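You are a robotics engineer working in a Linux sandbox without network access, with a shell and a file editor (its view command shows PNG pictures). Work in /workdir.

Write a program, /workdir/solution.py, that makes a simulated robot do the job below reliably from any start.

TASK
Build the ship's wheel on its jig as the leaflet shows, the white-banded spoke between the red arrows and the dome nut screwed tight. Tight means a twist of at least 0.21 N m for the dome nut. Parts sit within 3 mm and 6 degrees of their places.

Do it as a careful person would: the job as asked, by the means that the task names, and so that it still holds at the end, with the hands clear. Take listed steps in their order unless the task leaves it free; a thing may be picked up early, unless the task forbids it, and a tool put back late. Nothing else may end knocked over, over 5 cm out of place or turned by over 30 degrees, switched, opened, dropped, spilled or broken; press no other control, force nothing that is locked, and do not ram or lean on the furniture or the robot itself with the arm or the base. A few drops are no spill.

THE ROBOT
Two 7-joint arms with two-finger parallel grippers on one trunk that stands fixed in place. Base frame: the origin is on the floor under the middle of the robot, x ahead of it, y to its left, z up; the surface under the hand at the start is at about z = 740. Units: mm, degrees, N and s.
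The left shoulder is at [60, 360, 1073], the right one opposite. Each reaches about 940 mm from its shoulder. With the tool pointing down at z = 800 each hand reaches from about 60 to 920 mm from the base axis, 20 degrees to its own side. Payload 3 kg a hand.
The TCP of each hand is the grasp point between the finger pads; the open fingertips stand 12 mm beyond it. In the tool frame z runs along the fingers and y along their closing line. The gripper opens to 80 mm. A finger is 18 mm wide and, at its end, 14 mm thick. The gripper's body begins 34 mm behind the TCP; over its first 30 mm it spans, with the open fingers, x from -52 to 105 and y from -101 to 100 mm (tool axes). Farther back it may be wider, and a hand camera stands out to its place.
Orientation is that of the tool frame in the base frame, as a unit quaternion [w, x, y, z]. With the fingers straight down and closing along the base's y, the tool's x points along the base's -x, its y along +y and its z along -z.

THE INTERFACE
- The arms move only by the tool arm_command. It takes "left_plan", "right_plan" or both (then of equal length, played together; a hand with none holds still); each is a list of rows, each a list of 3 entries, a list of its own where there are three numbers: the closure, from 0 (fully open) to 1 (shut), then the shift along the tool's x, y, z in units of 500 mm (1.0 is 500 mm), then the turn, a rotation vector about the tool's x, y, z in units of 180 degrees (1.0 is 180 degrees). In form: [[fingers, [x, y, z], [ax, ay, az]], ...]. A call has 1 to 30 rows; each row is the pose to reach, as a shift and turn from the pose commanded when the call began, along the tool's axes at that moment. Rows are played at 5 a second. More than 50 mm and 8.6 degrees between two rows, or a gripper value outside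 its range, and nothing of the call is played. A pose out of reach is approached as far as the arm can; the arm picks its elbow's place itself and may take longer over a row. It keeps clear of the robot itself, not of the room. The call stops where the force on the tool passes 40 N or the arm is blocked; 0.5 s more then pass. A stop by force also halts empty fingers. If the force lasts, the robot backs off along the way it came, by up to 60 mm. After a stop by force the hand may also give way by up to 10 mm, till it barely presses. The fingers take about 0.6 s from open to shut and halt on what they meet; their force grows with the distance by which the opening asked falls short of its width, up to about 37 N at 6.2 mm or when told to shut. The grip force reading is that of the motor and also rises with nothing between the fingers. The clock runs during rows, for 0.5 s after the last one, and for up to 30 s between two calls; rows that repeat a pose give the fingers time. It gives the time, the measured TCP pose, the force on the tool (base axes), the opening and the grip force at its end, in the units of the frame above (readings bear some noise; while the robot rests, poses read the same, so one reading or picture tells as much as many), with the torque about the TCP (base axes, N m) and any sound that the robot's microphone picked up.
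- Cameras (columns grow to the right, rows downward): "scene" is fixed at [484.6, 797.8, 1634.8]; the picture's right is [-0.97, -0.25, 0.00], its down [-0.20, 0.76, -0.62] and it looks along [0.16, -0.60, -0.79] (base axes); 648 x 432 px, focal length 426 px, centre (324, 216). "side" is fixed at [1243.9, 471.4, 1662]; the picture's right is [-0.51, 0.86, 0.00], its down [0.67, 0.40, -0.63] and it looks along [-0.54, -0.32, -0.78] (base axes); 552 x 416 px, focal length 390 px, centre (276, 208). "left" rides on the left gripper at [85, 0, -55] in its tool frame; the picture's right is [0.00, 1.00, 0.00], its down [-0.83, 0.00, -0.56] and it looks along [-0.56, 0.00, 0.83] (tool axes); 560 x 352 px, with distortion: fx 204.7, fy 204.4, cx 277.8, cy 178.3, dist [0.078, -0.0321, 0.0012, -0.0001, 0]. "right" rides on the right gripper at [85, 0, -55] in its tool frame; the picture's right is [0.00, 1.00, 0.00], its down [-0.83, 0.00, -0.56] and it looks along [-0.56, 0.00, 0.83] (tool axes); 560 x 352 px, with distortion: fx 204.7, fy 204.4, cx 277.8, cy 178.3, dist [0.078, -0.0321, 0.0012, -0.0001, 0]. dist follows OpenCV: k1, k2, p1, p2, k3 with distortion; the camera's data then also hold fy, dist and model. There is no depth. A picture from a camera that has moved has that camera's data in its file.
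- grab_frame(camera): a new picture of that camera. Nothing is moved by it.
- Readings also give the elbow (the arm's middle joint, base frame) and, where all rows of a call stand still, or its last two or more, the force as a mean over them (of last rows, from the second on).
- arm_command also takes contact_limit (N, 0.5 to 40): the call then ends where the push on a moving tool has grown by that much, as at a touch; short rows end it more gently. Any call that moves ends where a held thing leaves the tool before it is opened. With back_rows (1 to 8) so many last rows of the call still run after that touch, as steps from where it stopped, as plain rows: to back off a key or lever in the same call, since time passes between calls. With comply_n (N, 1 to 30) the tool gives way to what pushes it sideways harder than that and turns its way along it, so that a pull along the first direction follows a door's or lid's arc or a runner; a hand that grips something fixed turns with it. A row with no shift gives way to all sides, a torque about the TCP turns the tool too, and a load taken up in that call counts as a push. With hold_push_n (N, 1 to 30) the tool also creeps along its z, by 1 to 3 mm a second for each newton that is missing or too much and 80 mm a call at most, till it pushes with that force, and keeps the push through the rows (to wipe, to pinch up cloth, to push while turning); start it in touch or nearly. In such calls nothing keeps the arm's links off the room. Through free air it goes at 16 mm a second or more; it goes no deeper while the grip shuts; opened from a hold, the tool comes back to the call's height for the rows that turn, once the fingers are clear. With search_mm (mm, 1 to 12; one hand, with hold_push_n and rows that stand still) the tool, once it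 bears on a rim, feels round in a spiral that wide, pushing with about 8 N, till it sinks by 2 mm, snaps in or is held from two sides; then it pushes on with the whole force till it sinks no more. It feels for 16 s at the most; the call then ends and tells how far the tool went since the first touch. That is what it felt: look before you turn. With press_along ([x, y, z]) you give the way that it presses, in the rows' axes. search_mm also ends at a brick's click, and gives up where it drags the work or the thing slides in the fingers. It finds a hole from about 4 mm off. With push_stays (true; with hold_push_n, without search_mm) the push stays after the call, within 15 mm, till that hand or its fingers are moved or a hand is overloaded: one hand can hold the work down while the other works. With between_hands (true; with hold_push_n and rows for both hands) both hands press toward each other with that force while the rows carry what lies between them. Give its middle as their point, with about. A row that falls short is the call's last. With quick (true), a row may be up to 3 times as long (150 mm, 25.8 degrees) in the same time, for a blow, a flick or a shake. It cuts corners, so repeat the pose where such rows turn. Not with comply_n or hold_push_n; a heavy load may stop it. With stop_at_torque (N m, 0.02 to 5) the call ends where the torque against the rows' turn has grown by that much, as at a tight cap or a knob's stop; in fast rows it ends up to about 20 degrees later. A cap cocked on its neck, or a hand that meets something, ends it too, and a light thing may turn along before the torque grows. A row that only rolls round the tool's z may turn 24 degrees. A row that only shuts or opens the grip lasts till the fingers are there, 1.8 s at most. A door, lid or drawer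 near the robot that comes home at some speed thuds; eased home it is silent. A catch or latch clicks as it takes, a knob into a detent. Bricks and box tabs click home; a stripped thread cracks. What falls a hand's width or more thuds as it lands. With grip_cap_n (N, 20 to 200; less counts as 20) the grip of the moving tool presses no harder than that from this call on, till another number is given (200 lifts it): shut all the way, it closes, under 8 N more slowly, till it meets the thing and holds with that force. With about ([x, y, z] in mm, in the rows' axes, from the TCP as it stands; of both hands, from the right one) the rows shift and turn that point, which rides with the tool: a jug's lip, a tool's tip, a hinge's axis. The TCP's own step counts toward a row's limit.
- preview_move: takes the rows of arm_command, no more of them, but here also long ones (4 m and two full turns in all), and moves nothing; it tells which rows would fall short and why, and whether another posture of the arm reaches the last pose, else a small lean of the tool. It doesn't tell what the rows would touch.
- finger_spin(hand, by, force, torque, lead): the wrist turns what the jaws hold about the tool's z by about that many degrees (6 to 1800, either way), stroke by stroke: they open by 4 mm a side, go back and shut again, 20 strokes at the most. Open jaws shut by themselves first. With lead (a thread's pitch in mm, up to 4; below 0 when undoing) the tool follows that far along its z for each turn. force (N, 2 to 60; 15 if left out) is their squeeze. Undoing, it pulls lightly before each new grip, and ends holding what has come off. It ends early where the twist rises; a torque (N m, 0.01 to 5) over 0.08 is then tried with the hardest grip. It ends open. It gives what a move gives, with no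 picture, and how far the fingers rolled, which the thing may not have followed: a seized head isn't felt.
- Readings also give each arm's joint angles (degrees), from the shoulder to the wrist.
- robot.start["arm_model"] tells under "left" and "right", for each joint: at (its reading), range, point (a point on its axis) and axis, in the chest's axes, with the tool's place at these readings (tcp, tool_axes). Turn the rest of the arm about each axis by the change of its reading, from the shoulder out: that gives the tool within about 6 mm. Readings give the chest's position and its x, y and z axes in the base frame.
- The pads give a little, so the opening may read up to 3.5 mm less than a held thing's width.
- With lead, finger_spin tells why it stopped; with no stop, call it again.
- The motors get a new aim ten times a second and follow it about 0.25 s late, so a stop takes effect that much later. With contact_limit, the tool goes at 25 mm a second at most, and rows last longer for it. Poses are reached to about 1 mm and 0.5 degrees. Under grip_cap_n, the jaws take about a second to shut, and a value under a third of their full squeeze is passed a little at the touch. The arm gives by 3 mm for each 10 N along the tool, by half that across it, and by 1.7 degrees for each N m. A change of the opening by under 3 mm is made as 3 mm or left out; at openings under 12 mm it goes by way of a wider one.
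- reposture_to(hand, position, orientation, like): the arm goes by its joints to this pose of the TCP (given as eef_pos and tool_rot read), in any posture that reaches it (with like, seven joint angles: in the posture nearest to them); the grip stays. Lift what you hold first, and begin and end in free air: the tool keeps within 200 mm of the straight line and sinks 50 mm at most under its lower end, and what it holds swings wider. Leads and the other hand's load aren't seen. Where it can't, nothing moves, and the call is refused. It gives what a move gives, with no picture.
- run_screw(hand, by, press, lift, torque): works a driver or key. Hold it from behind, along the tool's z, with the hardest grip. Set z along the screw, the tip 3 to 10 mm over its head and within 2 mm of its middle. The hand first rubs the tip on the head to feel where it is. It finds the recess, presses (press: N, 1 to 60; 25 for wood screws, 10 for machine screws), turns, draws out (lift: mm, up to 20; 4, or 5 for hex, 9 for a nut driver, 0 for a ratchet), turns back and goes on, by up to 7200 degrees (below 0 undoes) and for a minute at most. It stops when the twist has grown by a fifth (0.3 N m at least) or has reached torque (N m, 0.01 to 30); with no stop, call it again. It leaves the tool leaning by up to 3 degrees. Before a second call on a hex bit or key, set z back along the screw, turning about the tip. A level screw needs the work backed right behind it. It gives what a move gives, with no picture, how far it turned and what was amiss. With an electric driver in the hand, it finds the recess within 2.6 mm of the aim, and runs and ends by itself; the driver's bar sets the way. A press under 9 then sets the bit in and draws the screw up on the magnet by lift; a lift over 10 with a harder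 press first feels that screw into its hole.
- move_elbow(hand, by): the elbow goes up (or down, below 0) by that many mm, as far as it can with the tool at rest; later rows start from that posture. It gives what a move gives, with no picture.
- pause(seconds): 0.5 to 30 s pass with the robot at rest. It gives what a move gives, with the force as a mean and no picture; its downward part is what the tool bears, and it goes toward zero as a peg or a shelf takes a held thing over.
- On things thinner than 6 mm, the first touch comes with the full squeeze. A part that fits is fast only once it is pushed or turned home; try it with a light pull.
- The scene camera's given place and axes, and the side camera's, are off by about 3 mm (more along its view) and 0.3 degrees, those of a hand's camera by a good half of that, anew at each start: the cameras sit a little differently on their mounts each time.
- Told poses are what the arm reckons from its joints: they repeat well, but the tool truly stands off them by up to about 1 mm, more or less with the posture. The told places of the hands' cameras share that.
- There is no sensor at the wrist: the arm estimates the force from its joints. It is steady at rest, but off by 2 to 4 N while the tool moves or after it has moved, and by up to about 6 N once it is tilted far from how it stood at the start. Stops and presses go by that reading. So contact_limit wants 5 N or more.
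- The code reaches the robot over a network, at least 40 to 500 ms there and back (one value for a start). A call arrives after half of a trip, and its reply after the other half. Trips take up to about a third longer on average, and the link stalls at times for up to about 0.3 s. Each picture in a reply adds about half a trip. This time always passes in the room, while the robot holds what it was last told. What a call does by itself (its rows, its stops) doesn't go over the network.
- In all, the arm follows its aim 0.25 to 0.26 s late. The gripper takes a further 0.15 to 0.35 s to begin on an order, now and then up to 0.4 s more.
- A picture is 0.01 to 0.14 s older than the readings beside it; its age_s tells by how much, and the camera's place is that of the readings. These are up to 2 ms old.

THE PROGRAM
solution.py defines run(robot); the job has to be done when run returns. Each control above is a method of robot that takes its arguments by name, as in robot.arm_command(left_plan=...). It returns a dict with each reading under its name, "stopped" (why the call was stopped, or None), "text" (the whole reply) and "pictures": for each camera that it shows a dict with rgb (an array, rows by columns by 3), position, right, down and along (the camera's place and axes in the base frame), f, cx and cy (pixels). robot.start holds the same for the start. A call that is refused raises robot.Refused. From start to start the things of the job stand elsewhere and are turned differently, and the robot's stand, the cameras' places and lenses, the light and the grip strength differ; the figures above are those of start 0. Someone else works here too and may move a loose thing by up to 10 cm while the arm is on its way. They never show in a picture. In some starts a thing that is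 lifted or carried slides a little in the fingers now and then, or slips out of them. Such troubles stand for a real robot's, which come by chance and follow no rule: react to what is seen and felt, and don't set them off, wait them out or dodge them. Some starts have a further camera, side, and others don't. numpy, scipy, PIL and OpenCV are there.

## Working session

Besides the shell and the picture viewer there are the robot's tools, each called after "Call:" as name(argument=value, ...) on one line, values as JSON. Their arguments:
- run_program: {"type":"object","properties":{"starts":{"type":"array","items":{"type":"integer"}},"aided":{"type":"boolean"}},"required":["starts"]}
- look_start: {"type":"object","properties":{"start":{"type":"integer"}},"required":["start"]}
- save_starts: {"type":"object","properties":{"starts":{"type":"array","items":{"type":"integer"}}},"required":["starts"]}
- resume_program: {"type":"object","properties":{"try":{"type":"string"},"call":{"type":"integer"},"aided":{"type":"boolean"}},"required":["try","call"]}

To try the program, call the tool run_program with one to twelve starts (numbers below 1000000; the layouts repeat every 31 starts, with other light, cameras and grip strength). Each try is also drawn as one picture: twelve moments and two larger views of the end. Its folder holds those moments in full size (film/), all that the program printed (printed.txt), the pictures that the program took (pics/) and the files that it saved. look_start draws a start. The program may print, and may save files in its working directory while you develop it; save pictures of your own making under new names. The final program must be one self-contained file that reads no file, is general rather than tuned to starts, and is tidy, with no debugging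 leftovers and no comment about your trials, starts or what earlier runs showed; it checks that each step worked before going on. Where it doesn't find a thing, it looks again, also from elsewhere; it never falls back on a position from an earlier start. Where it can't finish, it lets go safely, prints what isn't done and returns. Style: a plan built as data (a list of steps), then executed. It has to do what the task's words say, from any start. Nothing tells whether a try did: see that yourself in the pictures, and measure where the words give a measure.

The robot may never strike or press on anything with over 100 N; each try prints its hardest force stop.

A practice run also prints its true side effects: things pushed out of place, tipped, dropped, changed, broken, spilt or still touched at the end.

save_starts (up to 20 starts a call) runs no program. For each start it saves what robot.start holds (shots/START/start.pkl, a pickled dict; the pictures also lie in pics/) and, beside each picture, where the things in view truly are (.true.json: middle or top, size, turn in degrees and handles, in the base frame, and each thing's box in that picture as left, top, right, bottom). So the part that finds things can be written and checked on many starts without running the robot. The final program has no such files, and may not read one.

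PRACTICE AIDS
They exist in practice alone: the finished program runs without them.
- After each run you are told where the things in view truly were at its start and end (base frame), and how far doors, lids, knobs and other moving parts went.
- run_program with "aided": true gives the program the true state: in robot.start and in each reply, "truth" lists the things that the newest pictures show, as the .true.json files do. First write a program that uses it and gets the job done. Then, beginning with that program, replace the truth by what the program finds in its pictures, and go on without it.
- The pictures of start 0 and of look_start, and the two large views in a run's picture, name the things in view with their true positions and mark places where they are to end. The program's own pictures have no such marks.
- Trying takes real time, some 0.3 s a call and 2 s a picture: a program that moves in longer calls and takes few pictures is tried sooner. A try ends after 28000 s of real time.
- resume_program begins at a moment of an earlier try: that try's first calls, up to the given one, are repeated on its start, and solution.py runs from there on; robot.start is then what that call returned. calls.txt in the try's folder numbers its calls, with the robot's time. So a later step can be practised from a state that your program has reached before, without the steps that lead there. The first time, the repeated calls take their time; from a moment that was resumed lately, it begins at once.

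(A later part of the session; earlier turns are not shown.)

Call:
run_program(starts=[22,4,10])

```text
start 22: the program ran to its end; ended at 1795 s after 792 calls; force stops 0; side effects: none; picture: runs/019_start22/film.png
truly, at the start (base frame, mm): wheel hub middle [912.0, -220.0, 758.0], turned -104.0 degrees; wheel spoke middle [781.0, 373.0, 751.0], turned 86.0 degrees; rim segment middle [590.0, -402.0, 750.0], turned -102.0 degrees; wheel spoke middle [638.0, 346.0, 751.0], turned -88.0 degrees; rim segment middle [779.0, -144.0, 750.0], turned -177.0 degrees; king spoke middle [687.0, 369.0, 751.0], turned 87.0 degrees; rim segment middle [514.0, -319.0, 750.0], turned 13.0 degrees; wheel spoke middle [881.0, 341.0, 751.0], turned 90.0 degrees; rim segment middle [584.0, -289.0, 750.0], turned 1.0 degrees; wheel spoke middle [550.0, 368.0, 751.0], turned -86.0 degrees; rim segment middle [586.0, -176.0, 750.0], turned -163.0 degrees; wheel spoke middle [735.0, 398.0, 751.0], turned -90.0 degrees; rim segment middle [685.0, -359.0, 750.0], turned 10.0 degrees; wheel spoke middle [836.0, 359.0, 751.0], turned -91.0 degrees; rim segment middle [673.0, -165.0, 750.0], turned -49.0 degrees; wheel spoke middle [598.0, 414.0, 751.0], turned 90.0 degrees
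truly, at the end (base frame, mm): wheel hub middle [735.0, 70.0, 770.0], turned -90.0 degrees; wheel spoke middle [662.0, 143.0, 763.0], turned 135.0 degrees; rim segment middle [690.0, -38.0, 762.0], turned -113.0 degrees; wheel spoke middle [735.0, -34.0, 763.0], turned -90.0 degrees; rim segment middle [627.0, 25.0, 762.0], turned -158.0 degrees; king spoke middle [839.0, 70.0, 763.0], turned 0.0 degrees; rim segment middle [844.0, 25.0, 762.0], turned -23.0 degrees; wheel spoke middle [808.0, -3.0, 763.0], turned -45.0 degrees; rim segment middle [691.0, 177.0, 762.0], turned 112.0 degrees; wheel spoke middle [809.0, 143.0, 763.0], turned 45.0 degrees; rim segment middle [781.0, 178.0, 762.0], turned 68.0 degrees; wheel spoke middle [632.0, 69.0, 763.0], turned 180.0 degrees; rim segment middle [627.0, 114.0, 762.0], turned 158.0 degrees; wheel spoke middle [661.0, -3.0, 763.0], turned -135.0 degrees; rim segment middle [780.0, -38.0, 762.0], turned -68.0 degrees; wheel spoke middle [736.0, 173.0, 763.0], turned 90.0 degrees
screw on the dome nut: there is no way to take the dome nut
screw on the dome nut: there is no way to take the dome nut
screw on the dome nut: the dome nut does not go in
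screw on the dome nut: the dome nut is not seen in its place
screw on the dome nut: no dome nut was in sight
screw on the dome nut: no dome nut was in sight
screw on the dome nut: no dome nut was in sight
screw on the dome nut: no dome nut was in sight
screw on the dome nut: no dome nut was in sight
screw on the dome nut: no dome nut was in sight
screw on the dome nut: no dome nut was in sight
screw on the dome nut: no dome nut was in sight
not done: screw on the dome nut
not done: check the wheel

start 4: the program ran to its end; ended at 3446 s after 895 calls; force stops 0; side effects: none; picture: runs/019_start4/film.png
truly, at the start (base frame, mm): wheel hub middle [842.0, -160.0, 758.0], turned -33.0 degrees; wheel spoke middle [730.0, 414.0, 751.0], turned 90.0 degrees; rim segment middle [504.0, -160.0, 750.0], turned -166.0 degrees; wheel spoke middle [589.0, 420.0, 751.0], turned -92.0 degrees; rim segment middle [505.0, -269.0, 750.0], turned 14.0 degrees; king spoke middle [636.0, 450.0, 751.0], turned 89.0 degrees; rim segment middle [618.0, -158.0, 750.0], turned 168.0 degrees; wheel spoke middle [867.0, 338.0, 751.0], turned 74.0 degrees; rim segment middle [575.0, -322.0, 750.0], turned 177.0 degrees; wheel spoke middle [487.0, 353.0, 751.0], turned -96.0 degrees; rim segment middle [655.0, -293.0, 750.0], turned -53.0 degrees; wheel spoke middle [686.0, 371.0, 751.0], turned -90.0 degrees; rim segment middle [690.0, -417.0, 750.0], turned -142.0 degrees; wheel spoke middle [791.0, 311.0, 751.0], turned -95.0 degrees; rim segment middle [684.0, -161.0, 750.0], turned -13.0 degrees; wheel spoke middle [542.0, 413.0, 751.0], turned 89.0 degrees
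truly, at the end (base frame, mm): wheel hub middle [685.0, 70.0, 770.0], turned 0.0 degrees; wheel spoke middle [685.0, 173.0, 763.0], turned 90.0 degrees; rim segment middle [576.0, 114.0, 762.0], turned 158.0 degrees; wheel spoke middle [612.0, 143.0, 763.0], turned 135.0 degrees; rim segment middle [793.0, 25.0, 762.0], turned -23.0 degrees; king spoke middle [789.0, 70.0, 763.0], turned 0.0 degrees; rim segment middle [730.0, 179.0, 762.0], turned 67.0 degrees; wheel spoke middle [758.0, -4.0, 763.0], turned -45.0 degrees; rim segment middle [577.0, 24.0, 762.0], turned -157.0 degrees; wheel spoke middle [612.0, -4.0, 763.0], turned -135.0 degrees; rim segment middle [730.0, -39.0, 762.0], turned -68.0 degrees; wheel spoke middle [581.0, 70.0, 763.0], turned -180.0 degrees; rim segment middle [640.0, -39.0, 762.0], turned -112.0 degrees; wheel spoke middle [685.0, -34.0, 763.0], turned -90.0 degrees; rim segment middle [793.0, 115.0, 762.0], turned 22.0 degrees; wheel spoke middle [759.0, 143.0, 763.0], turned 45.0 degrees
screw on the dome nut: the dome nut is not seen in its place
screw on the dome nut: the dome nut is no longer where it was
screw on the dome nut: the dome nut does not come off
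screw on the dome nut: the dome nut slipped out of the fingers
screw on the dome nut: the dome nut slipped out of the fingers
screw on the dome nut: the dome nut is not seen in its place
screw on the dome nut: the dome nut is not seen in its place
screw on the dome nut: the dome nut is no longer where it was
screw on the dome nut: the dome nut does not come off
screw on the dome nut: the dome nut slipped out of the fingers
screw on the dome nut: the dome nut does not run down its thread
screw on the dome nut: the dome nut is no longer where it was
not done: screw on the dome nut
not done: check the wheel

start 10: the program ran to its end; ended at 1518 s after 554 calls; force stops 1, the hardest at 40 N; side effects: none; picture: runs/019_start10/film.png
truly, at the start (base frame, mm): wheel hub middle [667.0, -136.0, 758.0], turned -90.0 degrees; wheel spoke middle [629.0, 473.0, 751.0], turned 94.0 degrees; rim segment middle [404.0, -122.0, 750.0], turned 7.0 degrees; wheel spoke middle [491.0, 403.0, 751.0], turned -87.0 degrees; rim segment middle [399.0, -274.0, 750.0], turned -2.0 degrees; king spoke middle [537.0, 441.0, 751.0], turned 87.0 degrees; rim segment middle [475.0, -122.0, 750.0], turned 11.0 degrees; wheel spoke middle [718.0, 357.0, 751.0], turned 87.0 degrees; rim segment middle [580.0, -386.0, 750.0], turned -167.0 degrees; wheel spoke middle [400.0, 400.0, 751.0], turned -83.0 degrees; rim segment middle [542.0, -154.0, 750.0], turned -3.0 degrees; wheel spoke middle [584.0, 436.0, 751.0], turned -90.0 degrees; rim segment middle [631.0, -273.0, 750.0], turned -36.0 degrees; wheel spoke middle [675.0, 436.0, 751.0], turned -90.0 degrees; rim segment middle [592.0, -135.0, 750.0], turned 3.0 degrees; wheel spoke middle [448.0, 464.0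, 751.0], turned 90.0 degrees
truly, at the end (base frame, mm): wheel hub middle [585.0, 120.0, 770.0], turned -90.0 degrees; wheel spoke middle [585.0, 223.0, 763.0], turned 90.0 degrees; rim segment middle [540.0, 229.0, 762.0], turned 112.0 degrees; wheel spoke middle [511.0, 47.0, 763.0], turned -135.0 degrees; rim segment middle [629.0, 12.0, 762.0], turned -68.0 degrees; king spoke middle [687.0, 120.0, 763.0], turned 0.0 degrees; rim segment middle [476.0, 164.0, 762.0], turned 157.0 degrees; wheel spoke middle [658.0, 46.0, 763.0], turned -45.0 degrees; rim segment middle [476.0, 75.0, 762.0], turned -157.0 degrees; wheel spoke middle [585.0, 17.0, 763.0], turned -90.0 degrees; rim segment middle [692.0, 165.0, 762.0], turned 23.0 degrees; wheel spoke middle [481.0, 119.0, 763.0], turned -180.0 degrees; rim segment middle [692.0, 75.0, 762.0], turned -22.0 degrees; wheel spoke middle [511.0, 193.0, 763.0], turned 135.0 degrees; rim segment middle [630.0, 228.0, 762.0], turned 67.0 degrees; wheel spoke middle [658.0, 193.0, 763.0], turned 45.0 degrees
seat the spoke at 45 degrees: the spoke is no longer where it was
screw on the dome nut: the dome nut is not seen in its place
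screw on the dome nut: the right arm fell short: stopped in row 3 (right hand): the force on the tool passed its limit at 40 N (the readings are from after the stop); the commanded pose is now the measured one
screw on the dome nut: the dome nut slipped out of the fingers
screw on the dome nut: the dome nut does not come off
screw on the dome nut: the dome nut slipped out of the fingers
screw on the dome nut: there is no way to take the dome nut
screw on the dome nut: there is no way to take the dome nut
screw on the dome nut: there is no way to take the dome nut
screw on the dome nut: there is no way to take the dome nut
screw on the dome nut: there is no way to take the dome nut
screw on the dome nut: there is no way to take the dome nut
screw on the dome nut: there is no way to take the dome nut
not done: screw on the dome nut
not done: check the wheel
```

```bash
cd /workdir; ./R 019 020 021
```

```text
== runs/019_start10
hub;s0;s90;s180;s270;s45;TROUBLE the spoke is no longer where it was;s45; search spoke [446.85 479.98] [398.88 424.15 751. 0. 0. 91.4 ] 0.9;s135;s225;s315; RELAY left 37; RELAY left 37;s315; search spoke [639.79 420.11] [639.53 419.38 751. 0. 0. 57.47] 0.89;g22.5; BLOCKED; slid[-0.03 -0.47 0.32 -5.42 -0.96 -0.12]; BLOCKED;g112.5;g202.5;g292.5;g67.5;g157.5;g247.5;g337.5;chk;cap;dome nut; BLOCKED;TROUBLE the dome nut is not seen in its place;dome nut; search dome nut [585.06 119.92] None 0; search dome nut [615.06 89.92] [562.03 125.78 767.25 -26.43 -16.98 0.9 ] 0.33; search dome nut [585.06 289.92] None 0; search dome nut [585.06 -50.08] None 0; search dome nut [435.06 204.92] None 0; search dome nut [435.06 34.92] [578.98 118.24 790.68 -8.32 13.9 -18.14] 0.63; RELAY right 13;TROUBLE the right arm fell short: stopped in row 3 (right hand): the force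 on the tool passed its limit at 40 N (the readings are from after the stop);dome nut;TROUBLE the dome nut slipped out of the fingers;dome nut;DROPPED dome nut [608.14 61.56 807.84 -7.06 12.08 -17.07] jig [ 23.55 -57.89 55.84]; search dome nut [608.14 61.56] [584.8 120.56 791.59 1.25 -0.38 43.84] 0.83;TROUBLE the dome nut does not come off;dome nut;TROUBLE the dome nut slipped out of the fingers;dome nut;DROPPED dome nut [586.52 120.26 821.9 0.18 -0.2 59.84] jig [ 1.68 0.72 69.9 ]; search dome nut [586.52 120.26] [551.47 203.09 765.75 43.12 83.1 -42.35] 0.89;TROUBLE there is no way to take the dome nut;dome nut; search dome nut [551.46 203.1 ] [551.27 203.09 765.65 42.94 82.47 -42.14] 0.86;TROUBLE there is no way to take the dome nut;dome nut; search dome nut [551.25 203.09] [551.4 202.96 765.99 76.41 48.61 4.9 ] 0.86;TROUBLE there is no way to take the dome nut;dome nut; search dome nut [551.41 202.94] [551.35 203.08 765.83 76.46 48.55 4.97] 0.86;TROUBLE there is no way to take the dome nut;dome nut; search dome nut [551.35 203.09] [551.34 203.1 765.58 43.04 83.06 -41.88] 0.86;TROUBLE there is no way to take the dome nut;dome nut; search dome nut [551.34 203.09] [551.4 203.12 765.79 43.58 82.63 -42.26] 0.86;TROUBLE there is no way to take the dome nut;dome nut; search dome nut [551.39 203.11] [551.47 203.15 765.8 43.15 82.08 -42.06] 0.87;TROUBLE there is no way to take the dome nut;END ['screw on the dome nut', 'check the wheel'];
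== runs/019_start22
hub; BLOCKED;s0;s90;s180;s270;s45;s135;s225; RELAY right 4; RELAY right 4;s225; search dome nut [580. -99.9] [ 580.25 -100.25 753.92 113.76 137.84 1.16] 0.9;s315; RELAY left 62; RELAY left 62;s315; search spoke [759.79 360.03] [760.33 360.04 751. 0. 0. 119.68] 0.89;g22.5; RELAY right 43; RELAY right 43;g22.5; search segment [ 660.12 -239.68] [ 660.95 -239.54 750. 0. 0. 49.36] 0.88; slid[ 0.24 0.01 -1.84 2.13 2.13 -0.99];g112.5;g202.5;g292.5;g67.5;g157.5;g247.5;g337.5;chk;MOVED segment;g247.5; search segment [689.75 -40.39] [ 689.29 -39.88 762. -0. -0. -112.96] 0.89;chk;MOVED segment;MOVED segment;g247.5; search segment [846.72 24.46] [846.21 23.01 762. 0. 0. -22.56] 0.84; search segment [689.29 -39.87] [ 689.83 -40.19 762. -0. -0. -112.75] 0.93;g337.5;chk;MOVED segment;g247.5; search segment [689.82 -40.18] [ 689.39 -40.06 762. -0. -0. -113.05] 0.9;chk;cap;dome nut;TROUBLE there is no way to take the dome nut;dome nut; search dome nut [ 580.09 -100.1 ] [ 580.27 -100.14 753.47 -60.51 168.35 -1.34] 0.92;TROUBLE there is no way to take the dome nut;dome nut; search dome nut [ 580.28 -100.15] [580.42 -99.9 740. 0. 0. -20.06] 0.89; BLOCKED; BLOCKED; BLOCKED; BLOCKED; BLOCKED; BLOCKED;TROUBLE the dome nut does not go in;dome nut; search dome nut [ 581.21 -101.07] [ 581.2 -101.69 740. 0. 0. 0.47] 0.84; BLOCKED;TROUBLE the dome nut is not seen in its place;dome nut; search dome nut [735.75 70.39] None 0; search dome nut [765.75 40.39] [721.41 73.79 780.06 65.64 -79.05 -88.08] 0.34; search dome nut [735.75 240.39] None 0; search dome nut [735.75 -99.61] None 0; search dome nut [585.75 155.39] None 0; search dome nut [585.75 -14.61] None 0; search dome nut [885.75 155.39] None 0; search dome nut [885.75 -14.61] None 0;MISSING {'dome nut': 1};TROUBLE no dome nut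 was in sight;dome nut;MISSING {'dome nut': 1};TROUBLE no dome nut was in sight;dome nut;MISSING {'dome nut': 1};TROUBLE no dome nut was in sight;dome nut;MISSING {'dome nut': 1};TROUBLE no dome nut was in sight;dome nut;MISSING {'dome nut': 1};TROUBLE no dome nut was in sight;dome nut;MISSING {'dome nut': 1};TROUBLE no dome nut was in sight;dome nut;MISSING {'dome nut': 1};TROUBLE no dome nut was in sight;dome nut;MISSING {'dome nut': 1};TROUBLE no dome nut was in sight;END ['screw on the dome nut', 'check the wheel'];
== runs/019_start4
hub;s0;s90;s180;s270; RELAY right 1; RELAY right 1;s270; search segment [ 559.71 -180.09] [ 560.27 -180.39 750. 0. 0. -13.29] 0.94;s45;s135;s225;s315; RELAY left 34; RELAY left 33;s315; search spoke [759.35 379.98] [759.81 380.01 751. 0. 0. -16.6 ] 0.91;g22.5;g112.5;g202.5;g292.5;g67.5; BLOCKED; BLOCKED; BLOCKED;g157.5;g247.5;g337.5;chk;cap;dome nut;TROUBLE the dome nut is not seen in its place;dome nut; search dome nut [684.08 69.64] None 0; search dome nut [714.08 39.64] [661.88 81.53 764.73 0.81 -21.75 29.37] 0.37; search dome nut [684.08 239.64] None 0; search dome nut [ 684.08 -100.36] None 0; search dome nut [534.08 154.64] None 0; search dome nut [534.08 -15.36] None 0; search dome nut [834.08 154.64] None 0; search dome nut [834.08 -15.36] [706.48 62.52 795.76 -40.63 -24.4 50.79] 0.62; RELAY left 19;TROUBLE the dome nut is no longer where it was;dome nut; search dome nut [706.48 62.52] [661.75 62.83 771.12 -59.9 68.97 132.54] 0.38; search dome nut [736.48 32.52] [ 671.3 70.6 778.53 35.69 -59.66 -114.89] 0.42; search dome nut [706.48 232.52] None 0; search dome nut [ 706.48 -107.48] None 0; search dome nut [556.48 147.52] [684.81 70. 791.5 0.86 1.65 -16.46] 0.86;TROUBLE the dome nut does not come off;dome nut;TROUBLE the dome nut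 slipped out of the fingers;dome nut;DROPPED dome nut [684.94 72.34 823.9 0.16 -0.16 -0.16] jig [ 0.09 2.35 71.9 ]; search dome nut [684.94 72.34] [701.05 50.28 770.08 47.12 -3.01 -57.28] 0.39; search dome nut [714.94 42.34] [684.8 70.01 800.59 -0.57 -0.27 35.87] 0.84; lag [-0.11 0.05 -3.49 -0.24 -0.24 -0.21]; slid[-1.56 -1.04 -5.2 -0.9 0.24 -1.76]; lag [ 1.4 -0.15 7.79 0.61 0.39 0.33];TROUBLE the dome nut slipped out of the fingers;dome nut;DROPPED dome nut [684.82 72.42 818.19 0.58 0.11 60.19] jig [-0.04 2.43 66.19]; search dome nut [684.82 72.42] [698.45 53.08 771.73 55.22 15.28 -52.46] 0.39; search dome nut [714.82 42.42] [684.75 70. 799.7 -0.06 0.67 62.67] 0.8; BLOCKED; BLOCKED;TROUBLE the dome nut is not seen in its place;dome nut; search dome nut [684.83 69.53] None 0; search dome nut [714.83 39.53] [659.02 64.3 777.59 -31.4 99.94 124.36] 0.35; search dome nut [684.83 239.53] None 0; search dome nut [ 684.83 -100.47] None 0; search dome nut [534.83 154.53] None 0; search dome nut [534.83 -15.47] None 0; search dome nut [834.83 154.53] None 0; search dome nut [834.83 -15.47] [684.49 70.59 791.65 0.28 -0.75 42.91] 0.85; BLOCKED; BLOCKED;TROUBLE the dome nut is not seen in its place;dome nut; search dome nut [684.68 69.13] None 0; search dome nut [714.68 39.13] [660.78 64.31 779.22 -48.45 96.23 118.74] 0.38; search dome nut [684.68 239.13] None 0; search dome nut [ 684.68 -100.87] None 0; search dome nut [534.68 154.13] None 0; search dome nut [534.68 -15.87] [663.69 63.07 814.59 -99.85 15.23 148.36] 0.67; RELAY right 30;TROUBLE the dome nut is no longer where it was;dome nut; search dome nut [663.69 63.07] None 0; search dome nut [693.69 33.07] [684.67 70.21 791.33 -0.1 0.94 41.93] 0.81;TROUBLE the dome nut does not come off;dome nut;TROUBLE the dome nut slipped out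 of the fingers;dome nut;DROPPED dome nut [684.64 73.03 823.7 0.36 -0.4 59.84] jig [-0.21 3.03 71.7 ]; search dome nut [684.64 73.03] [701.15 48.43 770.8 31.44 -27.79 -7.99] 0.4; search dome nut [714.64 43.03] [684.92 69.77 800.29 -0.84 0.41 85.53] 0.81; slid[ 1.05 0.33 -6.64 0.62 -1.37 -0.25];TROUBLE the dome nut does not run down its thread;dome nut; search dome nut [684.57 69.94] None 0; search dome nut [714.57 39.94] [660.32 64.98 778.15 -43.98 91.82 120.21] 0.38; search dome nut [684.57 239.94] None 0; search dome nut [ 684.57 -100.06] None 0; search dome nut [534.57 154.94] None 0; search dome nut [534.57 -15.06] None 0; search dome nut [834.57 154.94] [ 693.47 61.27 797.87 89. -41.92 -141.98] 0.54; search dome nut [834.57 -15.06] [690.32 67.77 795.08 -66.78 33.41 128.65] 0.61; RELAY left 28;TROUBLE the dome nut is no longer where it was;END ['screw on the dome nut', 'check the wheel'];
== runs/020*

== runs/021*
grep: runs/020*/log.txt: No such file or directory
grep: runs/021*/log.txt: No such file or directory
```

```bash
cd /workdir && for s in 4 10; do ./L 019_start$s 'STEP seat the cap' 200 | grep -v sight | head -34; done
```

```text
STEP seat the cap
 way right 0 final [ 819.57 -416.68] lean 0 [ 64.  52. -64.] [ 67.  53. -55.]
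 inspect [ 0.27  0.12 -0.    0.    0.    0.  ] 0.91
 way right 0 final [ 819.84 -416.56] lean 0 [ 64.  52. -64.] [ 67.  53. -55.]
 down None [-0.1   0.34  0.18 -0.1  -0.06  0.1 ] [0.3, 0.3, 1.3] 44.1
 gap 37.4 26.9
 path 26 [791, 791, 791, 791, 791, 791, 806, 806, 836]
 brought [ 28.  56.  10.  69. -10.  57. -51.] 37.4
  held [-0.27 -0.19  0.4  -0.2   0.07  0.  ] 0.9 [] 
  lower  [-0.25 -0.09  1.25  0.14  0.03  0.  ] [-3.0, -1.6, 0.9]
 confirm [ 0.05  0.73  0.49  0.32 -0.42  0.  ] 0.93
 nominal [0.05 0.73 0.  ]
STEP screw on the dome nut
 way right 2 final [520.83 -53.67] lean 0 [124.  22.  38.] [68. 54.  5.]
 inspect [-0.23 -0.14  0.11  0.    0.   -1.09] 0.93
 way right 2 final [520.68 -53.9 ] lean 0 [124.  22.  39.] [68. 54.  5.]
 down None [-0.01  0.1   0.31 -0.01 -0.11 -0.21] [1.6, 1.5, -1.3] 35.1
 gap 27.7 27.1
 path 11 [786, 799, 801, 831]
 brought [30. 55.  7. 69. -7. 56.  8.] 27.7
  held [-1.07  0.34  0.62  0.25  1.59 -0.95] 0.88 [] 
  lower STOP [-0.78  0.48  0.77 -0.04  0.23 -0.17] [0.5, -0.4, 0.1]
 spin ['t: 872.8', 'fingers rolled: 720.0', 'strokes: 6'] [684.53  69.96 812.77] 42.5
  nut [-0.66 -0.66 46.45 -0.21  0.52  0.12] 0.89
 spin ['t: 924.6', 'fingers rolled: 720.0', 'strokes: 6'] [684.91  69.97 809.13] 42.5
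  nut [-0.92 -0.46 43.21  0.12  0.94 60.54] 0.89
 spin ['t: 976.3', 'fingers rolled: 720.0', 'strokes: 6'] [684.91  70.27 806.31] 42.5
  nut [-0.4  -0.24 40.13 -0.16  0.27 -0.83] 0.89
 spin ['t: 989.7', 'fingers rolled: 11.0', 'strokes: 2', 'stopped: the twist at the wrist rose to the torque asked for'] [684.97  69.91 806.3 ] 42.5
  nut [-0.43 -0.16 40.06 -0.11  0.35 44.6 ] 0.91
 spin ['t: 1002.5', 'fingers rolled: 1.0', 'strokes: 2', 'stopped: the twist at the wrist rose to the torque asked for'] [684.81  70.07 806.28] 42.5
  nut [-0.38 -0.12 40.13 -0.15  0.21 42.89] 0.91
 confirm [ -0.69   0.49  -0.57   0.35   1.04 -17.14] 0.89
TROUBLE the dome nut is not seen in its place
STEP seat the cap
 way right 0 final [ 759.19 -268.22] lean 0 [ 86.  41. -53.] [ 86.  44. -47.]
 inspect [-0.09  0.96 -0.8   0.    0.    0.  ] 0.87
 way right 0 final [ 759.1  -267.26] lean 0 [ 86.  41. -52.] [ 86.  44. -47.]
 down None [ 0.05  0.21 -0.45 -0.26 -0.02  0.1 ] [1.0, 1.4, -0.1] 44.0
 gap 37.2 25.8
 path 19 [791, 791, 791, 791, 806, 836, 833]
 brought [ 34.  46.  10.  86.  -9.  48. -42.] 37.2
  held [-0.1  -0.32  0.36 -0.18  0.07 -0.  ] 0.86 [] 
  lower  [ 0.47 -0.06  0.98 -0.21  0.11  0.  ] [0.3, -0.2, -2.1]
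 confirm [ 0.61 -0.04  0.5   0.2  -0.1   0.  ] 0.92
 nominal [ 0.61 -0.04 -0.  ]
STEP screw on the dome nut
 way right 0 final [389.55  84.61] lean 0 [124.  22. -52.] [ 86.  46. -47.]
 inspect [-0.08  0.   -0.22  0.    0.    0.81] 0.88
 way right 0 final [389.48  84.59] lean 0 [124.  22. -53.] [ 86.  46. -47.]
 down None [-0.02 -0.34  0.2   0.07  0.09  0.01] [-1.0, 0.2, -0.4] 34.8
 gap 27.5 26.4
 path 10 [800, 801, 815, 831]
 brought [ 43.  45.  -1.  87.   1.  47. -48.] 27.5
  held [ 0.12 -0.76  0.94 -0.99 -0.14  0.26] 0.89 [] 
  lower STOP [ 0.23 -0.01  3.76 -0.08  0.09  0.08] [-0.1, 0.4, -0.9]
  BLOCKED
  held [-0.13 -0.    0.   -0.02  0.18 -0.39] 0.87 [] 
  lower STOP [ 0.08 -0.85  0.57 -0.19  0.16  0.26] [0.2, -0.5, 1.2]
 spin ['t: 818.1', 'fingers rolled: 720.0', 'strokes: 6'] [584.96 119.27 812.54] 42.8
  nut [ 0.12 -0.76 46.2  -0.72  0.1  -0.66] 0.84
 spin ['t: 869.8', 'fingers rolled: 720.0', 'strokes: 6'] [584.95 119.92 810.01] 42.8
  nut [ 0.03 -0.8  42.83 -1.33 -0.01 -0.08] 0.82
 spin ['t: 923.0', 'fingers rolled: 720.0', 'strokes: 6'] [585.23 119.05 807.01] 42.8
  nut [ 0.14 -0.38 40.07 -0.16 -0.06 -0.19] 0.82
 spin ['t: 936.2', 'fingers rolled: 2.0', 'strokes: 2', 'stopped: the twist at the wrist rose to the torque asked for'] [584.77 119.56 806.64] 43.8
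  nut [  0.13  -0.54  40.13   0.16  -0.1  -13.15] 0.89
 spin ['t: 948.9', 'fingers rolled: 2.0', 'strokes: 2', 'stopped: the twist at the wrist rose to the torque asked for'] [584.88 119.42 806.67] 43.8
```

```bash
cd /workdir && ls && wc -l src/*.py && cat src/a_head.py src/b_shape.py src/c_parts.py
```

```text
L
R
build.py
c1.py
c2.py
c3.py
c4.py
c5.py
cal.py
cal_models.py
d1.py
d10.py
d11.py
d2.py
d3.py
d4.py
d5.py
d6.py
d7.py
d8.py
d9.py
dev.py
devtail.py
dims.pkl
geo.py
h1.py
k1.py
k2.py
k3.py
lay0.pkl
lay1.pkl
lib_dev.py
mont.py
o0.txt
o1.txt
p1.py
p2.py
p3.py
pics
runs
shots
solution.py
src
src_old
start0
t_hand.py
t_plan.py
t_small.py
t_survey.py
up.py
v
   89 src/a_head.py
   94 src/b_shape.py
  215 src/c_parts.py
  176 src/d_view.py
  317 src/e_find.py
  177 src/f_arm.py
  205 src/g_ways.py
  253 src/h_scene.py
  293 src/i_job.py
 1819 total
"""Build the ship's wheel on its jig in the order of the leaflet.

Every part is found and measured with the hand cameras by fitting a model of its edges to the
pictures. It is measured again in the fingers, lowered into its seat under a force limit, and
checked in a new picture before the next step begins.
"""
import math
from collections import Counter
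from dataclasses import dataclass
from functools import lru_cache
from itertools import product

import cv2
import numpy as np
from scipy.ndimage import maximum_filter1d
from scipy.optimize import linear_sum_assignment
from scipy.spatial.transform import Rotation


# ---------------------------------------------------------------------------------------------
# Poses (4 x 4 matrices; mm and degrees)

def frame(place=(0, 0, 0), yaw=0.0, pitch=0.0, roll=0.0):
    pose = np.eye(4)
    pose[:3, :3] = Rotation.from_euler("ZYX", [yaw, pitch, roll], degrees=True).as_matrix()
    pose[:3, 3] = place
    return pose


def inverse(pose):
    back = np.eye(4)
    back[:3, :3] = pose[:3, :3].T
    back[:3, 3] = -pose[:3, :3].T @ pose[:3, 3]
    return back


def carry(pose, points):
    return np.asarray(points, float) @ pose[:3, :3].T + pose[:3, 3]


def from_twist(twist):
    """A pose from three shifts and a rotation vector."""
    pose = np.eye(4)
    pose[:3, :3] = cv2.Rodrigues(np.radians(np.asarray(twist[3:], float)))[0]
    pose[:3, 3] = twist[:3]
    return pose


def to_twist(pose):
    return np.r_[pose[:3, 3], Rotation.from_matrix(pose[:3, :3]).as_rotvec(degrees=True)]


def shifted(pose, by):
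    """The pose, shifted along the base's axes."""
    return frame(by) @ pose


def heading(way):
    return math.degrees(math.atan2(way[1], way[0]))


def yaw_of(pose):
    return heading(pose[:2, 0])


def tilt_of(pose):
    return math.degrees(math.acos(np.clip(pose[2, 2], -1, 1)))


def wrap(angle, period=360.0):
    return (angle + period / 2) % period - period / 2


def unit(vectors):
    vectors = np.asarray(vectors, float)
    return vectors / np.maximum(np.linalg.norm(vectors, axis=-1, keepdims=True), 1e-9)


def apart(a, b):
    """The level distance between two poses."""
    return float(np.linalg.norm(a[:2, 3] - b[:2, 3]))




def levelled(pose, share=1.0):
    """The pose with that share of its tilt taken away."""
    axis = unit(np.cross(pose[:3, 2], (0, 0, 1)))
    return frame(pose[:3, 3]) @ from_twist((0, 0, 0, *axis * tilt_of(pose) * share)) @ shifted(pose, -pose[:3, 3])
# ---------------------------------------------------------------------------------------------
# Shapes: each body is a loft, an array (ring, corner, xyz) of anticlockwise rings

def prism(outline, low, high):
    return np.array([[(x, y, z) for x, y in outline] for z in (low, high)], float)


def rectangle(x0, x1, y0, y1):
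    return [(x0, y0), (x1, y0), (x1, y1), (x0, y1)]


def lathe(profile, sides):
    """A turned body about z from (height, radius) pairs."""
    a = np.arange(sides) * 2 * np.pi / sides
    return np.array([np.c_[r * np.cos(a), r * np.sin(a), np.full(sides, h)] for h, r in profile])


def along_x(loft):
    return loft[..., [2, 0, 1]]


def ring_of(loft, count, first=0.0):
    return [carry(frame(yaw=first + 360 * k / count), loft) for k in range(count)]


def sections(loft):
    return [loft[k:k + 2] for k in range(len(loft) - 1)]


def face_normals(loft):
    after = np.roll(loft, -1, axis=1)
    side = unit(np.cross(after[1:] - loft[:-1], loft[1:] - after[:-1]))
    return side, unit(np.cross(loft[-1], after[-1]).sum(0))


def loft_edges(loft):
    """Rows of start, end and the normals of the two faces that meet there."""
    side, cap = face_normals(loft)
    caps = np.broadcast_to(cap, (1,) + loft.shape[1:])
    rings = np.stack([loft, np.roll(loft, -1, axis=1), np.r_[-caps, side], np.r_[side, caps]], 2)
    ribs = np.stack([loft[:-1], loft[1:], np.roll(side, 1, axis=1), side], 2)
    return np.r_[rings.reshape(-1, 4, 3), ribs.reshape(-1, 4, 3)]


class Shape:
    """Points along the edges of a thing, and convex solids that tell what it hides."""

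    def __init__(self, lofts, solids, spacing=1.5, counts=None):
        edges = np.concatenate([loft_edges(loft) for loft in lofts])
        length = np.linalg.norm(edges[:, 1] - edges[:, 0], axis=1)
        self.counts = np.maximum(np.round(length / spacing), 1).astype(int) if counts is None else counts
        index = np.repeat(np.arange(len(edges)), self.counts)
        share = np.concatenate([(np.arange(n) + 0.5) / n for n in self.counts])
        start, end, self.normal_a, self.normal_b = edges[index].transpose(1, 0, 2)
        self.points = start + (end - start) * share[:, None]
        self.tangents = unit(end - start)
        self.lengths = (length / self.counts)[index]
        self.creased = (self.normal_a * self.normal_b).sum(1) < math.cos(math.radians(50))
        self.solids = solids
        planes = []
        for solid in solids:
            side, cap = face_normals(solid)
            normals = np.r_[side.reshape(-1, 3), [cap, -cap]]
            through = np.r_[solid[:-1].reshape(-1, 3), solid[[-1, 0], 0]]
            planes.append(np.c_[normals, (normals * through).sum(1)])
        self.first_plane = np.cumsum([0] + [len(p) for p in planes[:-1]])
        self.planes = np.concatenate(planes)
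        self.lows, self.highs = (np.array([end(solid, axis=(0, 1)) for solid in solids]) for end in (np.min, np.max))
        corners = np.concatenate([solid.reshape(-1, 3) for solid in solids])
        self.middle = (corners.min(0) + corners.max(0)) / 2
        self.radius = np.linalg.norm(corners - self.middle, axis=1).max()

    def distance(self, points):
        """About how far the nearest of the points (own axes) lies outside the solids."""
        points = points[np.linalg.norm(points - self.middle, axis=1) < self.radius + 20]
        from_planes = np.maximum.reduceat(points @ self.planes[:, :3].T - self.planes[:, 3], self.first_plane, axis=1)
        from_boxes = np.maximum(self.lows - points[:, None], points[:, None] - self.highs).max(2)
        return float(np.maximum(from_planes, from_boxes).min(initial=20))

    def hides(self, eye, points, margin=-0.25):
        """Which of the points (own axes) lie behind or in the solids, grown by the margin."""
        rays = points - eye
        nearest = np.clip(rays @ (self.middle - eye) / (rays * rays).sum(1), 0, 1)
        hidden = np.linalg.norm(eye + rays * nearest[:, None] - self.middle, axis=1) < self.radius + 3
        if hidden.any():
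            slope = rays[hidden] @ self.planes[:, :3].T
            slope[np.abs(slope) < 1e-9] = 1e-9
            cut = (self.planes[:, 3] + margin - self.planes[:, :3] @ eye) / slope
            enter = np.maximum.reduceat(np.where(slope < 0, cut, 0.0), self.first_plane, axis=1)
            leave = np.minimum.reduceat(np.where(slope > 0, cut, 1.0), self.first_plane, axis=1)
            hidden[hidden] = (np.maximum(enter, 0) < np.minimum(leave, 1)).any(1)
        return hidden


# ---------------------------------------------------------------------------------------------
# The parts of the kit and the robot's fingers

TABLE_HEIGHT = 740.0
JIG_THICKNESS = 12.0
JIG_RADIUS = 157.4
STUD_HEIGHT = 52.0
RIM_RADIUS = 119.6
WHEEL_RADIUS = 195.0
LEAFLET_LEAN = math.tan(math.radians(30))
PIXEL_MIDDLE = 0.5


def jig_shape():
    pegs = []
    for y in (12.0, -12.0):
        peg = np.r_[prism(rectangle(135, 146.7, y - 5, y + 5), 0, 12.2),
                    prism(rectangle(137.3, 144.4, y - 2.7, y + 2.7), 0, 15)[1:]]
        pegs += ring_of(peg, 8)
    marks = [prism(outline, 0, 0.05) for outline in (
        rectangle(50.3, 100, -5.8, 5.8),
        [(142.3, 22.5), (155, 42), (129.6, 42)], [(142.3, -22.5), (129.6, -42), (155, -42)])]
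    post = [prism(rectangle(-6.5, 6.5, -6.5, 6.5), 0, 17.7), lathe([(17.7, 4.7), (STUD_HEIGHT, 4.7)], 16)]
    disc = lathe([(-JIG_THICKNESS, JIG_RADIUS), (0, JIG_RADIUS)], 96)
    return Shape(pegs + marks + post + [disc], pegs + post + [disc[:, ::4]])


def hub_shape():
    spread = math.radians(13.1)
    wedge = [(17.9, 0)] + [(41.8 * math.cos(a), 41.8 * math.sin(a)) for a in np.linspace(-spread, spread, 4)]
    wedges = ring_of(prism(wedge, 4, 15.8), 8, 22.5)
    disc, boss = lathe([(0, 42.2), (4, 42.2)], 48), lathe([(4, 13.65), (35.2, 13.65)], 24)
    return Shape(wedges + [disc, boss, hub_bore()], wedges + [disc[:, ::2], boss])


def hub_bore():
    return prism(rectangle(-6.9, 6.9, -6.9, 6.9), 35.2, 35.25)


def spoke_shape(banded):
    """x runs from the tenon to the handle; the origin is the middle of the notched block."""
    half = [(-14.9, -10.8), (-4.7, -10.8), (-4.7, -5.2), (4.7, -5.2), (4.7, -10.8), (14.9, -10.8)]
    block = prism(half + [(-x, -y) for x, y in half], -10.7, 10.7)
    boxes = [prism(rectangle(*box), -10.7, 10.7)
             for box in ((-14.9, -4.7, -10.8, 10.8), (-4.7, 4.7, -5.2, 5.2), (4.7, 14.9, -10.8, 10.8))]
    tenon = prism([(-103.9, -4), (-99.9, -5.8), (-73.6, -5.8), (-73.6, 5.8), (-99.9, 5.8), (-103.9, 4)], -5.8, 5.2)
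    shaft = [(-73.6, 5.8), (-70.3, 7), (-67.1, 5.4), (-60.8, 5.45), (-46.7, 7.5), (-38.6, 8),
             (-24.7, 5.8), (-21, 8), (-18.1, 6), (-14.9, 6.2)]
    if banded:
        shaft[4:6] = (-52, 6.7), (-51.9, 9.8), (-30.6, 9.8), (-30.5, 6.7)
    handle = [(14.9, 6), (30.1, 6), (33.1, 8.5), (35.6, 6.4), (49.3, 8.4), (59.9, 9.8), (69, 8.3),
              (73.2, 4.6), (75, 0.8)]
    turned = [along_x(lathe(profile, 24)) for profile in (shaft, handle)]
    return Shape([block, tenon] + turned, boxes + [tenon] + [s for t in turned for s in sections(t[:, ::3])])


def segment_shape():
    """x points away from the wheel's middle."""
    half, gap = math.radians(22.5), 11.7
    radial, across = np.array([math.cos(half), math.sin(half)]), np.array([math.sin(half), -math.cos(half)])

    def arc(radius):
        end = half - math.asin(gap / radius)
        return [(radius * math.cos(a) - RIM_RADIUS, radius * math.sin(a)) for a in np.linspace(-end, end, 9)]

    outer, inner = arc(RIM_RADIUS + 12.85), arc(RIM_RADIUS - 12.85)
    tenon = [tuple(radial * (RIM_RADIUS + r) + across * off - (RIM_RADIUS, 0))
             for r, off in ((3.7, gap), (3.7, 6.6), (-3.7, 6.6), (-3.7, gap))]
    mirrored = [(x, -y) for x, y in tenon[::-1]]
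    pieces = [[inner[k], outer[k], outer[k + 2], inner[k + 2]] for k in range(0, 8, 2)] + [tenon, mirrored]
    return Shape([prism(outer + tenon + inner[::-1] + mirrored, -9.7, 9.7)], [prism(p, -9.7, 9.7) for p in pieces])


def cap_shape():
    body = lathe([(0, 43.2), (1.7, 43.2), (5, 18.4), (22.3, 18.3)], 48)
    return Shape([body, lathe([(22.3, 5.4), (22.35, 5.4)], 16)], sections(body[:, ::2]))


def nut_shape():
    hexagon = ring_of(lathe([(0, 16), (13.6, 16)], 6), 1, 30)[0]
    dome = lathe([(13.6, 12.5)] + [(14.5 + 12.2 * math.sin(a), 12.5 * math.cos(a))
                                   for a in np.radians([0, 17, 34, 51, 68, 85])], 24)
    return Shape([hexagon, dome], [hexagon, dome[:, ::2]])


def leaflet_shape():
    """The board and the stand behind it; the origin is the middle of its foot, x points back."""
    outlines = [[(x, 0), (x + 19, 0), (x + 19, (x + 19) / LEAFLET_LEAN), (x, x / LEAFLET_LEAN + 1)]
                for x in range(0, 152, 19)]
    slices = [carry(frame(roll=90), prism(outline, -212, 212)) for outline in outlines]
    return Shape(slices, slices, spacing=100)


def leaflet_marks():
    """Points on the leaflet's lower pictures and on the blank paper between them."""
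    pictures = [(y + 15 * dy, up + 15 * dup) for dy, dup in product((-1, 0, 1), repeat=2)
                for y, up in ((150, 40), (25, 52), (-125, 50), (150, 130), (50, 130), (-50, 130), (-150, 125))]
    paper = [(y, up) for up in (22, 40, 58, 76) for y in (206, 92, 82, -35, -50, -70, -86, -165, -180, -200)]
    paper += [(y, up) for up in (115, 135, 155) for y in (205, 194, 106, 94, 6, -6, -94, -206)]
    return [carry(frame(pitch=30), [(0, y, up) for y, up in points]) for points in (pictures, paper)]


def finger_shape(opening):
    """Both fingers and the front of the gripper's body, in the tool's axes."""
    y = opening / 2
    pad = prism(rectangle(-9, 9, y, y + 14), -12, 12)
    shank = np.array([[(u, v, z) for u, v in rectangle(-w, w, y + near, y + far)]
                      for z, w, near, far in ((-45, 11, 3, 28), (-10, 9, 3, 15))], float)
    bodies = ring_of(pad, 2) + ring_of(shank, 2) + [prism(rectangle(-30, 22, -100, 100), -90, -45)]
    return Shape(bodies, bodies, spacing=20)


def gripper_points(opening):
    """Points on the fingers, the gripper's body and its camera, in the tool's axes."""
    fingers = [(x, side * (opening / 2 + share * thickness), z)
               for side in (-1, 1) for x in (-9, -3, 3, 9) for share in (0, 0.5, 1)
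               for z, thickness in ((12, 14), (6, 14), (0, 14), (-7, 15), (-15, 17), (-24, 21))]
    body = [(x, y, z) for x, z in ((-30, -50), (-20, -34), (0, -34), (20, -34), (30, -50))
            for y in np.linspace(-101, 101, 25)]
    fittings = [(x, y, z) for x, z in ((-54, -44), (-42, -44), (75, -58), (84, -51), (92, -46), (101, -58), (110, -70))
                for y in (-18, -9, 0, 9, 18)]
    return np.array(fingers + body + fittings, float)


@dataclass(frozen=True, eq=False)
class Hold:
    """A place at which a part can be taken, however it lies."""
    pose: np.ndarray   # the fingers close along its y
    width: float
    depths: tuple      # by which the fingertips may pass it
    cost: float = 0.0
    pitches: tuple = tuple(range(0, 360, 15))


@dataclass(frozen=True, eq=False)
class Kind:
    name: str
    shape: Shape
    stuff: str      # "wood" or "brass"
    rest: float     # height of its origin over what it lies on
    period: float   # it fits the same after this turn about its z; 0 if it is round
    width: float    # between the fingers, when it is taken to its seat
    ledge: float    # height, from its origin, of what then lies under the fingertips
    aims: list      # poses at which the fingers then take it, closing along y
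    stages: list    # heights over its seat: it is lined up at the first of a pair and lowered to the second
    nudges: tuple   # (x, y, turn) by which the aim is varied where it does not go in at once
    holds: list
    lies: list      # (pitch, roll) with which it may come to lie after a fall
    twins: list     # changes of its pose that its colour alone does not tell


def turns(first, step, last=360):
    return [frame(yaw=turn) for turn in range(first, last, step)]


def on_rim(angle):
    return frame(yaw=angle) @ frame((RIM_RADIUS, 0, 0))


def along_rim(angle):
    return inverse(on_rim(0)) @ on_rim(angle)


def spoke_kind(name, banded):
    holds = [Hold(frame(roll=roll), 21.5, (8, 4, 0, -3)) for roll in (0, 90)]
    holds += [Hold(frame((-88, 0, 0), roll=roll), 11.3, (7, 3), 16) for roll in (0, 90)]
    holds += [Hold(frame((x, 0, 0), roll=roll), width, (8, 5.5, 3), cost) for roll in range(0, 180, 10)
              for x, width, cost in ((-41, 19.6 if banded else 15.8, 5), (59, 19.6, 12))]
    holds += [Hold(frame(yaw=90), 29.8, (-9,), 10, tuple(a for a in range(0, 360, 5) if 30 <= a % 90 <= 60))]
    twins = [end @ frame(roll=roll) for end in (np.eye(4), frame((-29, 0, 0), 180)) for roll in range(0, 180, 30)]
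    nudges = tuple((-0.3, -0.37 * turn, turn) for turn in (0, 0, 0.6, -0.6, 1.2, -1.2))
    return Kind(name, spoke_shape(banded), "wood", 11, 360, 21.6, -11, turns(0, 180), [(15, -0.5)], nudges,
                holds, [(0, 0)], twins)


def segment_kind():
    aims = [along_rim(angle) @ turn for angle in (0, 6, -6) for turn in turns(90, 180)]
    holds = [Hold(along_rim(angle) @ frame(yaw=90, roll=roll), 25.7 + abs(roll) / 5, (7, 3, -1), abs(angle) / 2 + abs(roll))
             for angle in (0, 6, -6, 12, -12) for roll in (0, 8, -8, 15, -15)]
    holds += [Hold(along_rim(angle) @ frame(roll=90), 19.4, (8, 3, -2), abs(angle) / 2) for angle in (0, 10, -10)]
    twins = [end @ frame(pitch=pitch) for end in (np.eye(4), frame((-3, 0, 0), 180)) for pitch in (0, 25, -25)]
    return Kind("segment", segment_shape(), "wood", 10, 360, 25.7, -10, aims, [(25, -0.5)],
                NUDGES[:6] + ((0, 0, 1.2), (0, 0, -1.2)), holds, [(0, 0), (90, 0), (-90, 0)], twins)


def round_holds(height, width, depths, cost=0.0, first=0, step=30):
    return [Hold(frame((0, 0, height)) @ turn, width, depths, cost) for turn in turns(first, step, 180)]


NUDGES = ((0, 0, 0), (0, 0, 0), (-0.7, 0, 0), (0.7, 0, 0), (0, 0.7, 0), (0, -0.7, 0),
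          (-0.8, 0.8, 0), (0.8, -0.8, 0), (-0.8, -0.8, 0), (0.8, 0.8, 0))

JIG = jig_shape()
LEAFLET = leaflet_shape()
BORE = Shape([hub_bore()], [hub_bore()], spacing=0.8)
SPOKE, KING = SPOKES = spoke_kind("spoke", False), spoke_kind("white-banded spoke", True)
SEGMENT = segment_kind()
HUB = Kind("hub", hub_shape(), "brass", 0, 90, 27.3, 15.8, turns(0, 30), [(56, 24), (21, -0.5)], NUDGES,
           round_holds(27, 27.3, (7, 3, -1)), [(0, 0), (30, 0), (180, 0)], turns(0, 15, 45))
CAP = Kind("cap", cap_shape(), "brass", 0, 0, 36.8, 5, turns(0, 30), [(40, -0.5)], NUDGES,
           round_holds(14, 36.8, (6, 2, -2)), [(0, 0), (30, 0), (180, 0)], [np.eye(4)])
NUT = Kind("dome nut", nut_shape(), "brass", 0, 60, 27.7, 0, turns(30, 60), [(16, 7.5)], NUDGES[:6],
           round_holds(7, 27.7, (8, 4, 0, -3), 0, 30, 60) + round_holds(7, 32, (8, 4), 8, 0, 60)
           + round_holds(17, 24.4, (6, 2, -1), 12) + [Hold(frame((0, 0, 13.3), roll=90), 26.7, (8, 4), 12)],
           [(0, 0), (45, 0), (90, 0), (125, 0)], turns(0, 20, 60))


@dataclass(eq=False)
class Part:
    kind: Kind
    pose: np.ndarray

    @property
    def shape(self):
        return self.kind.shape
```

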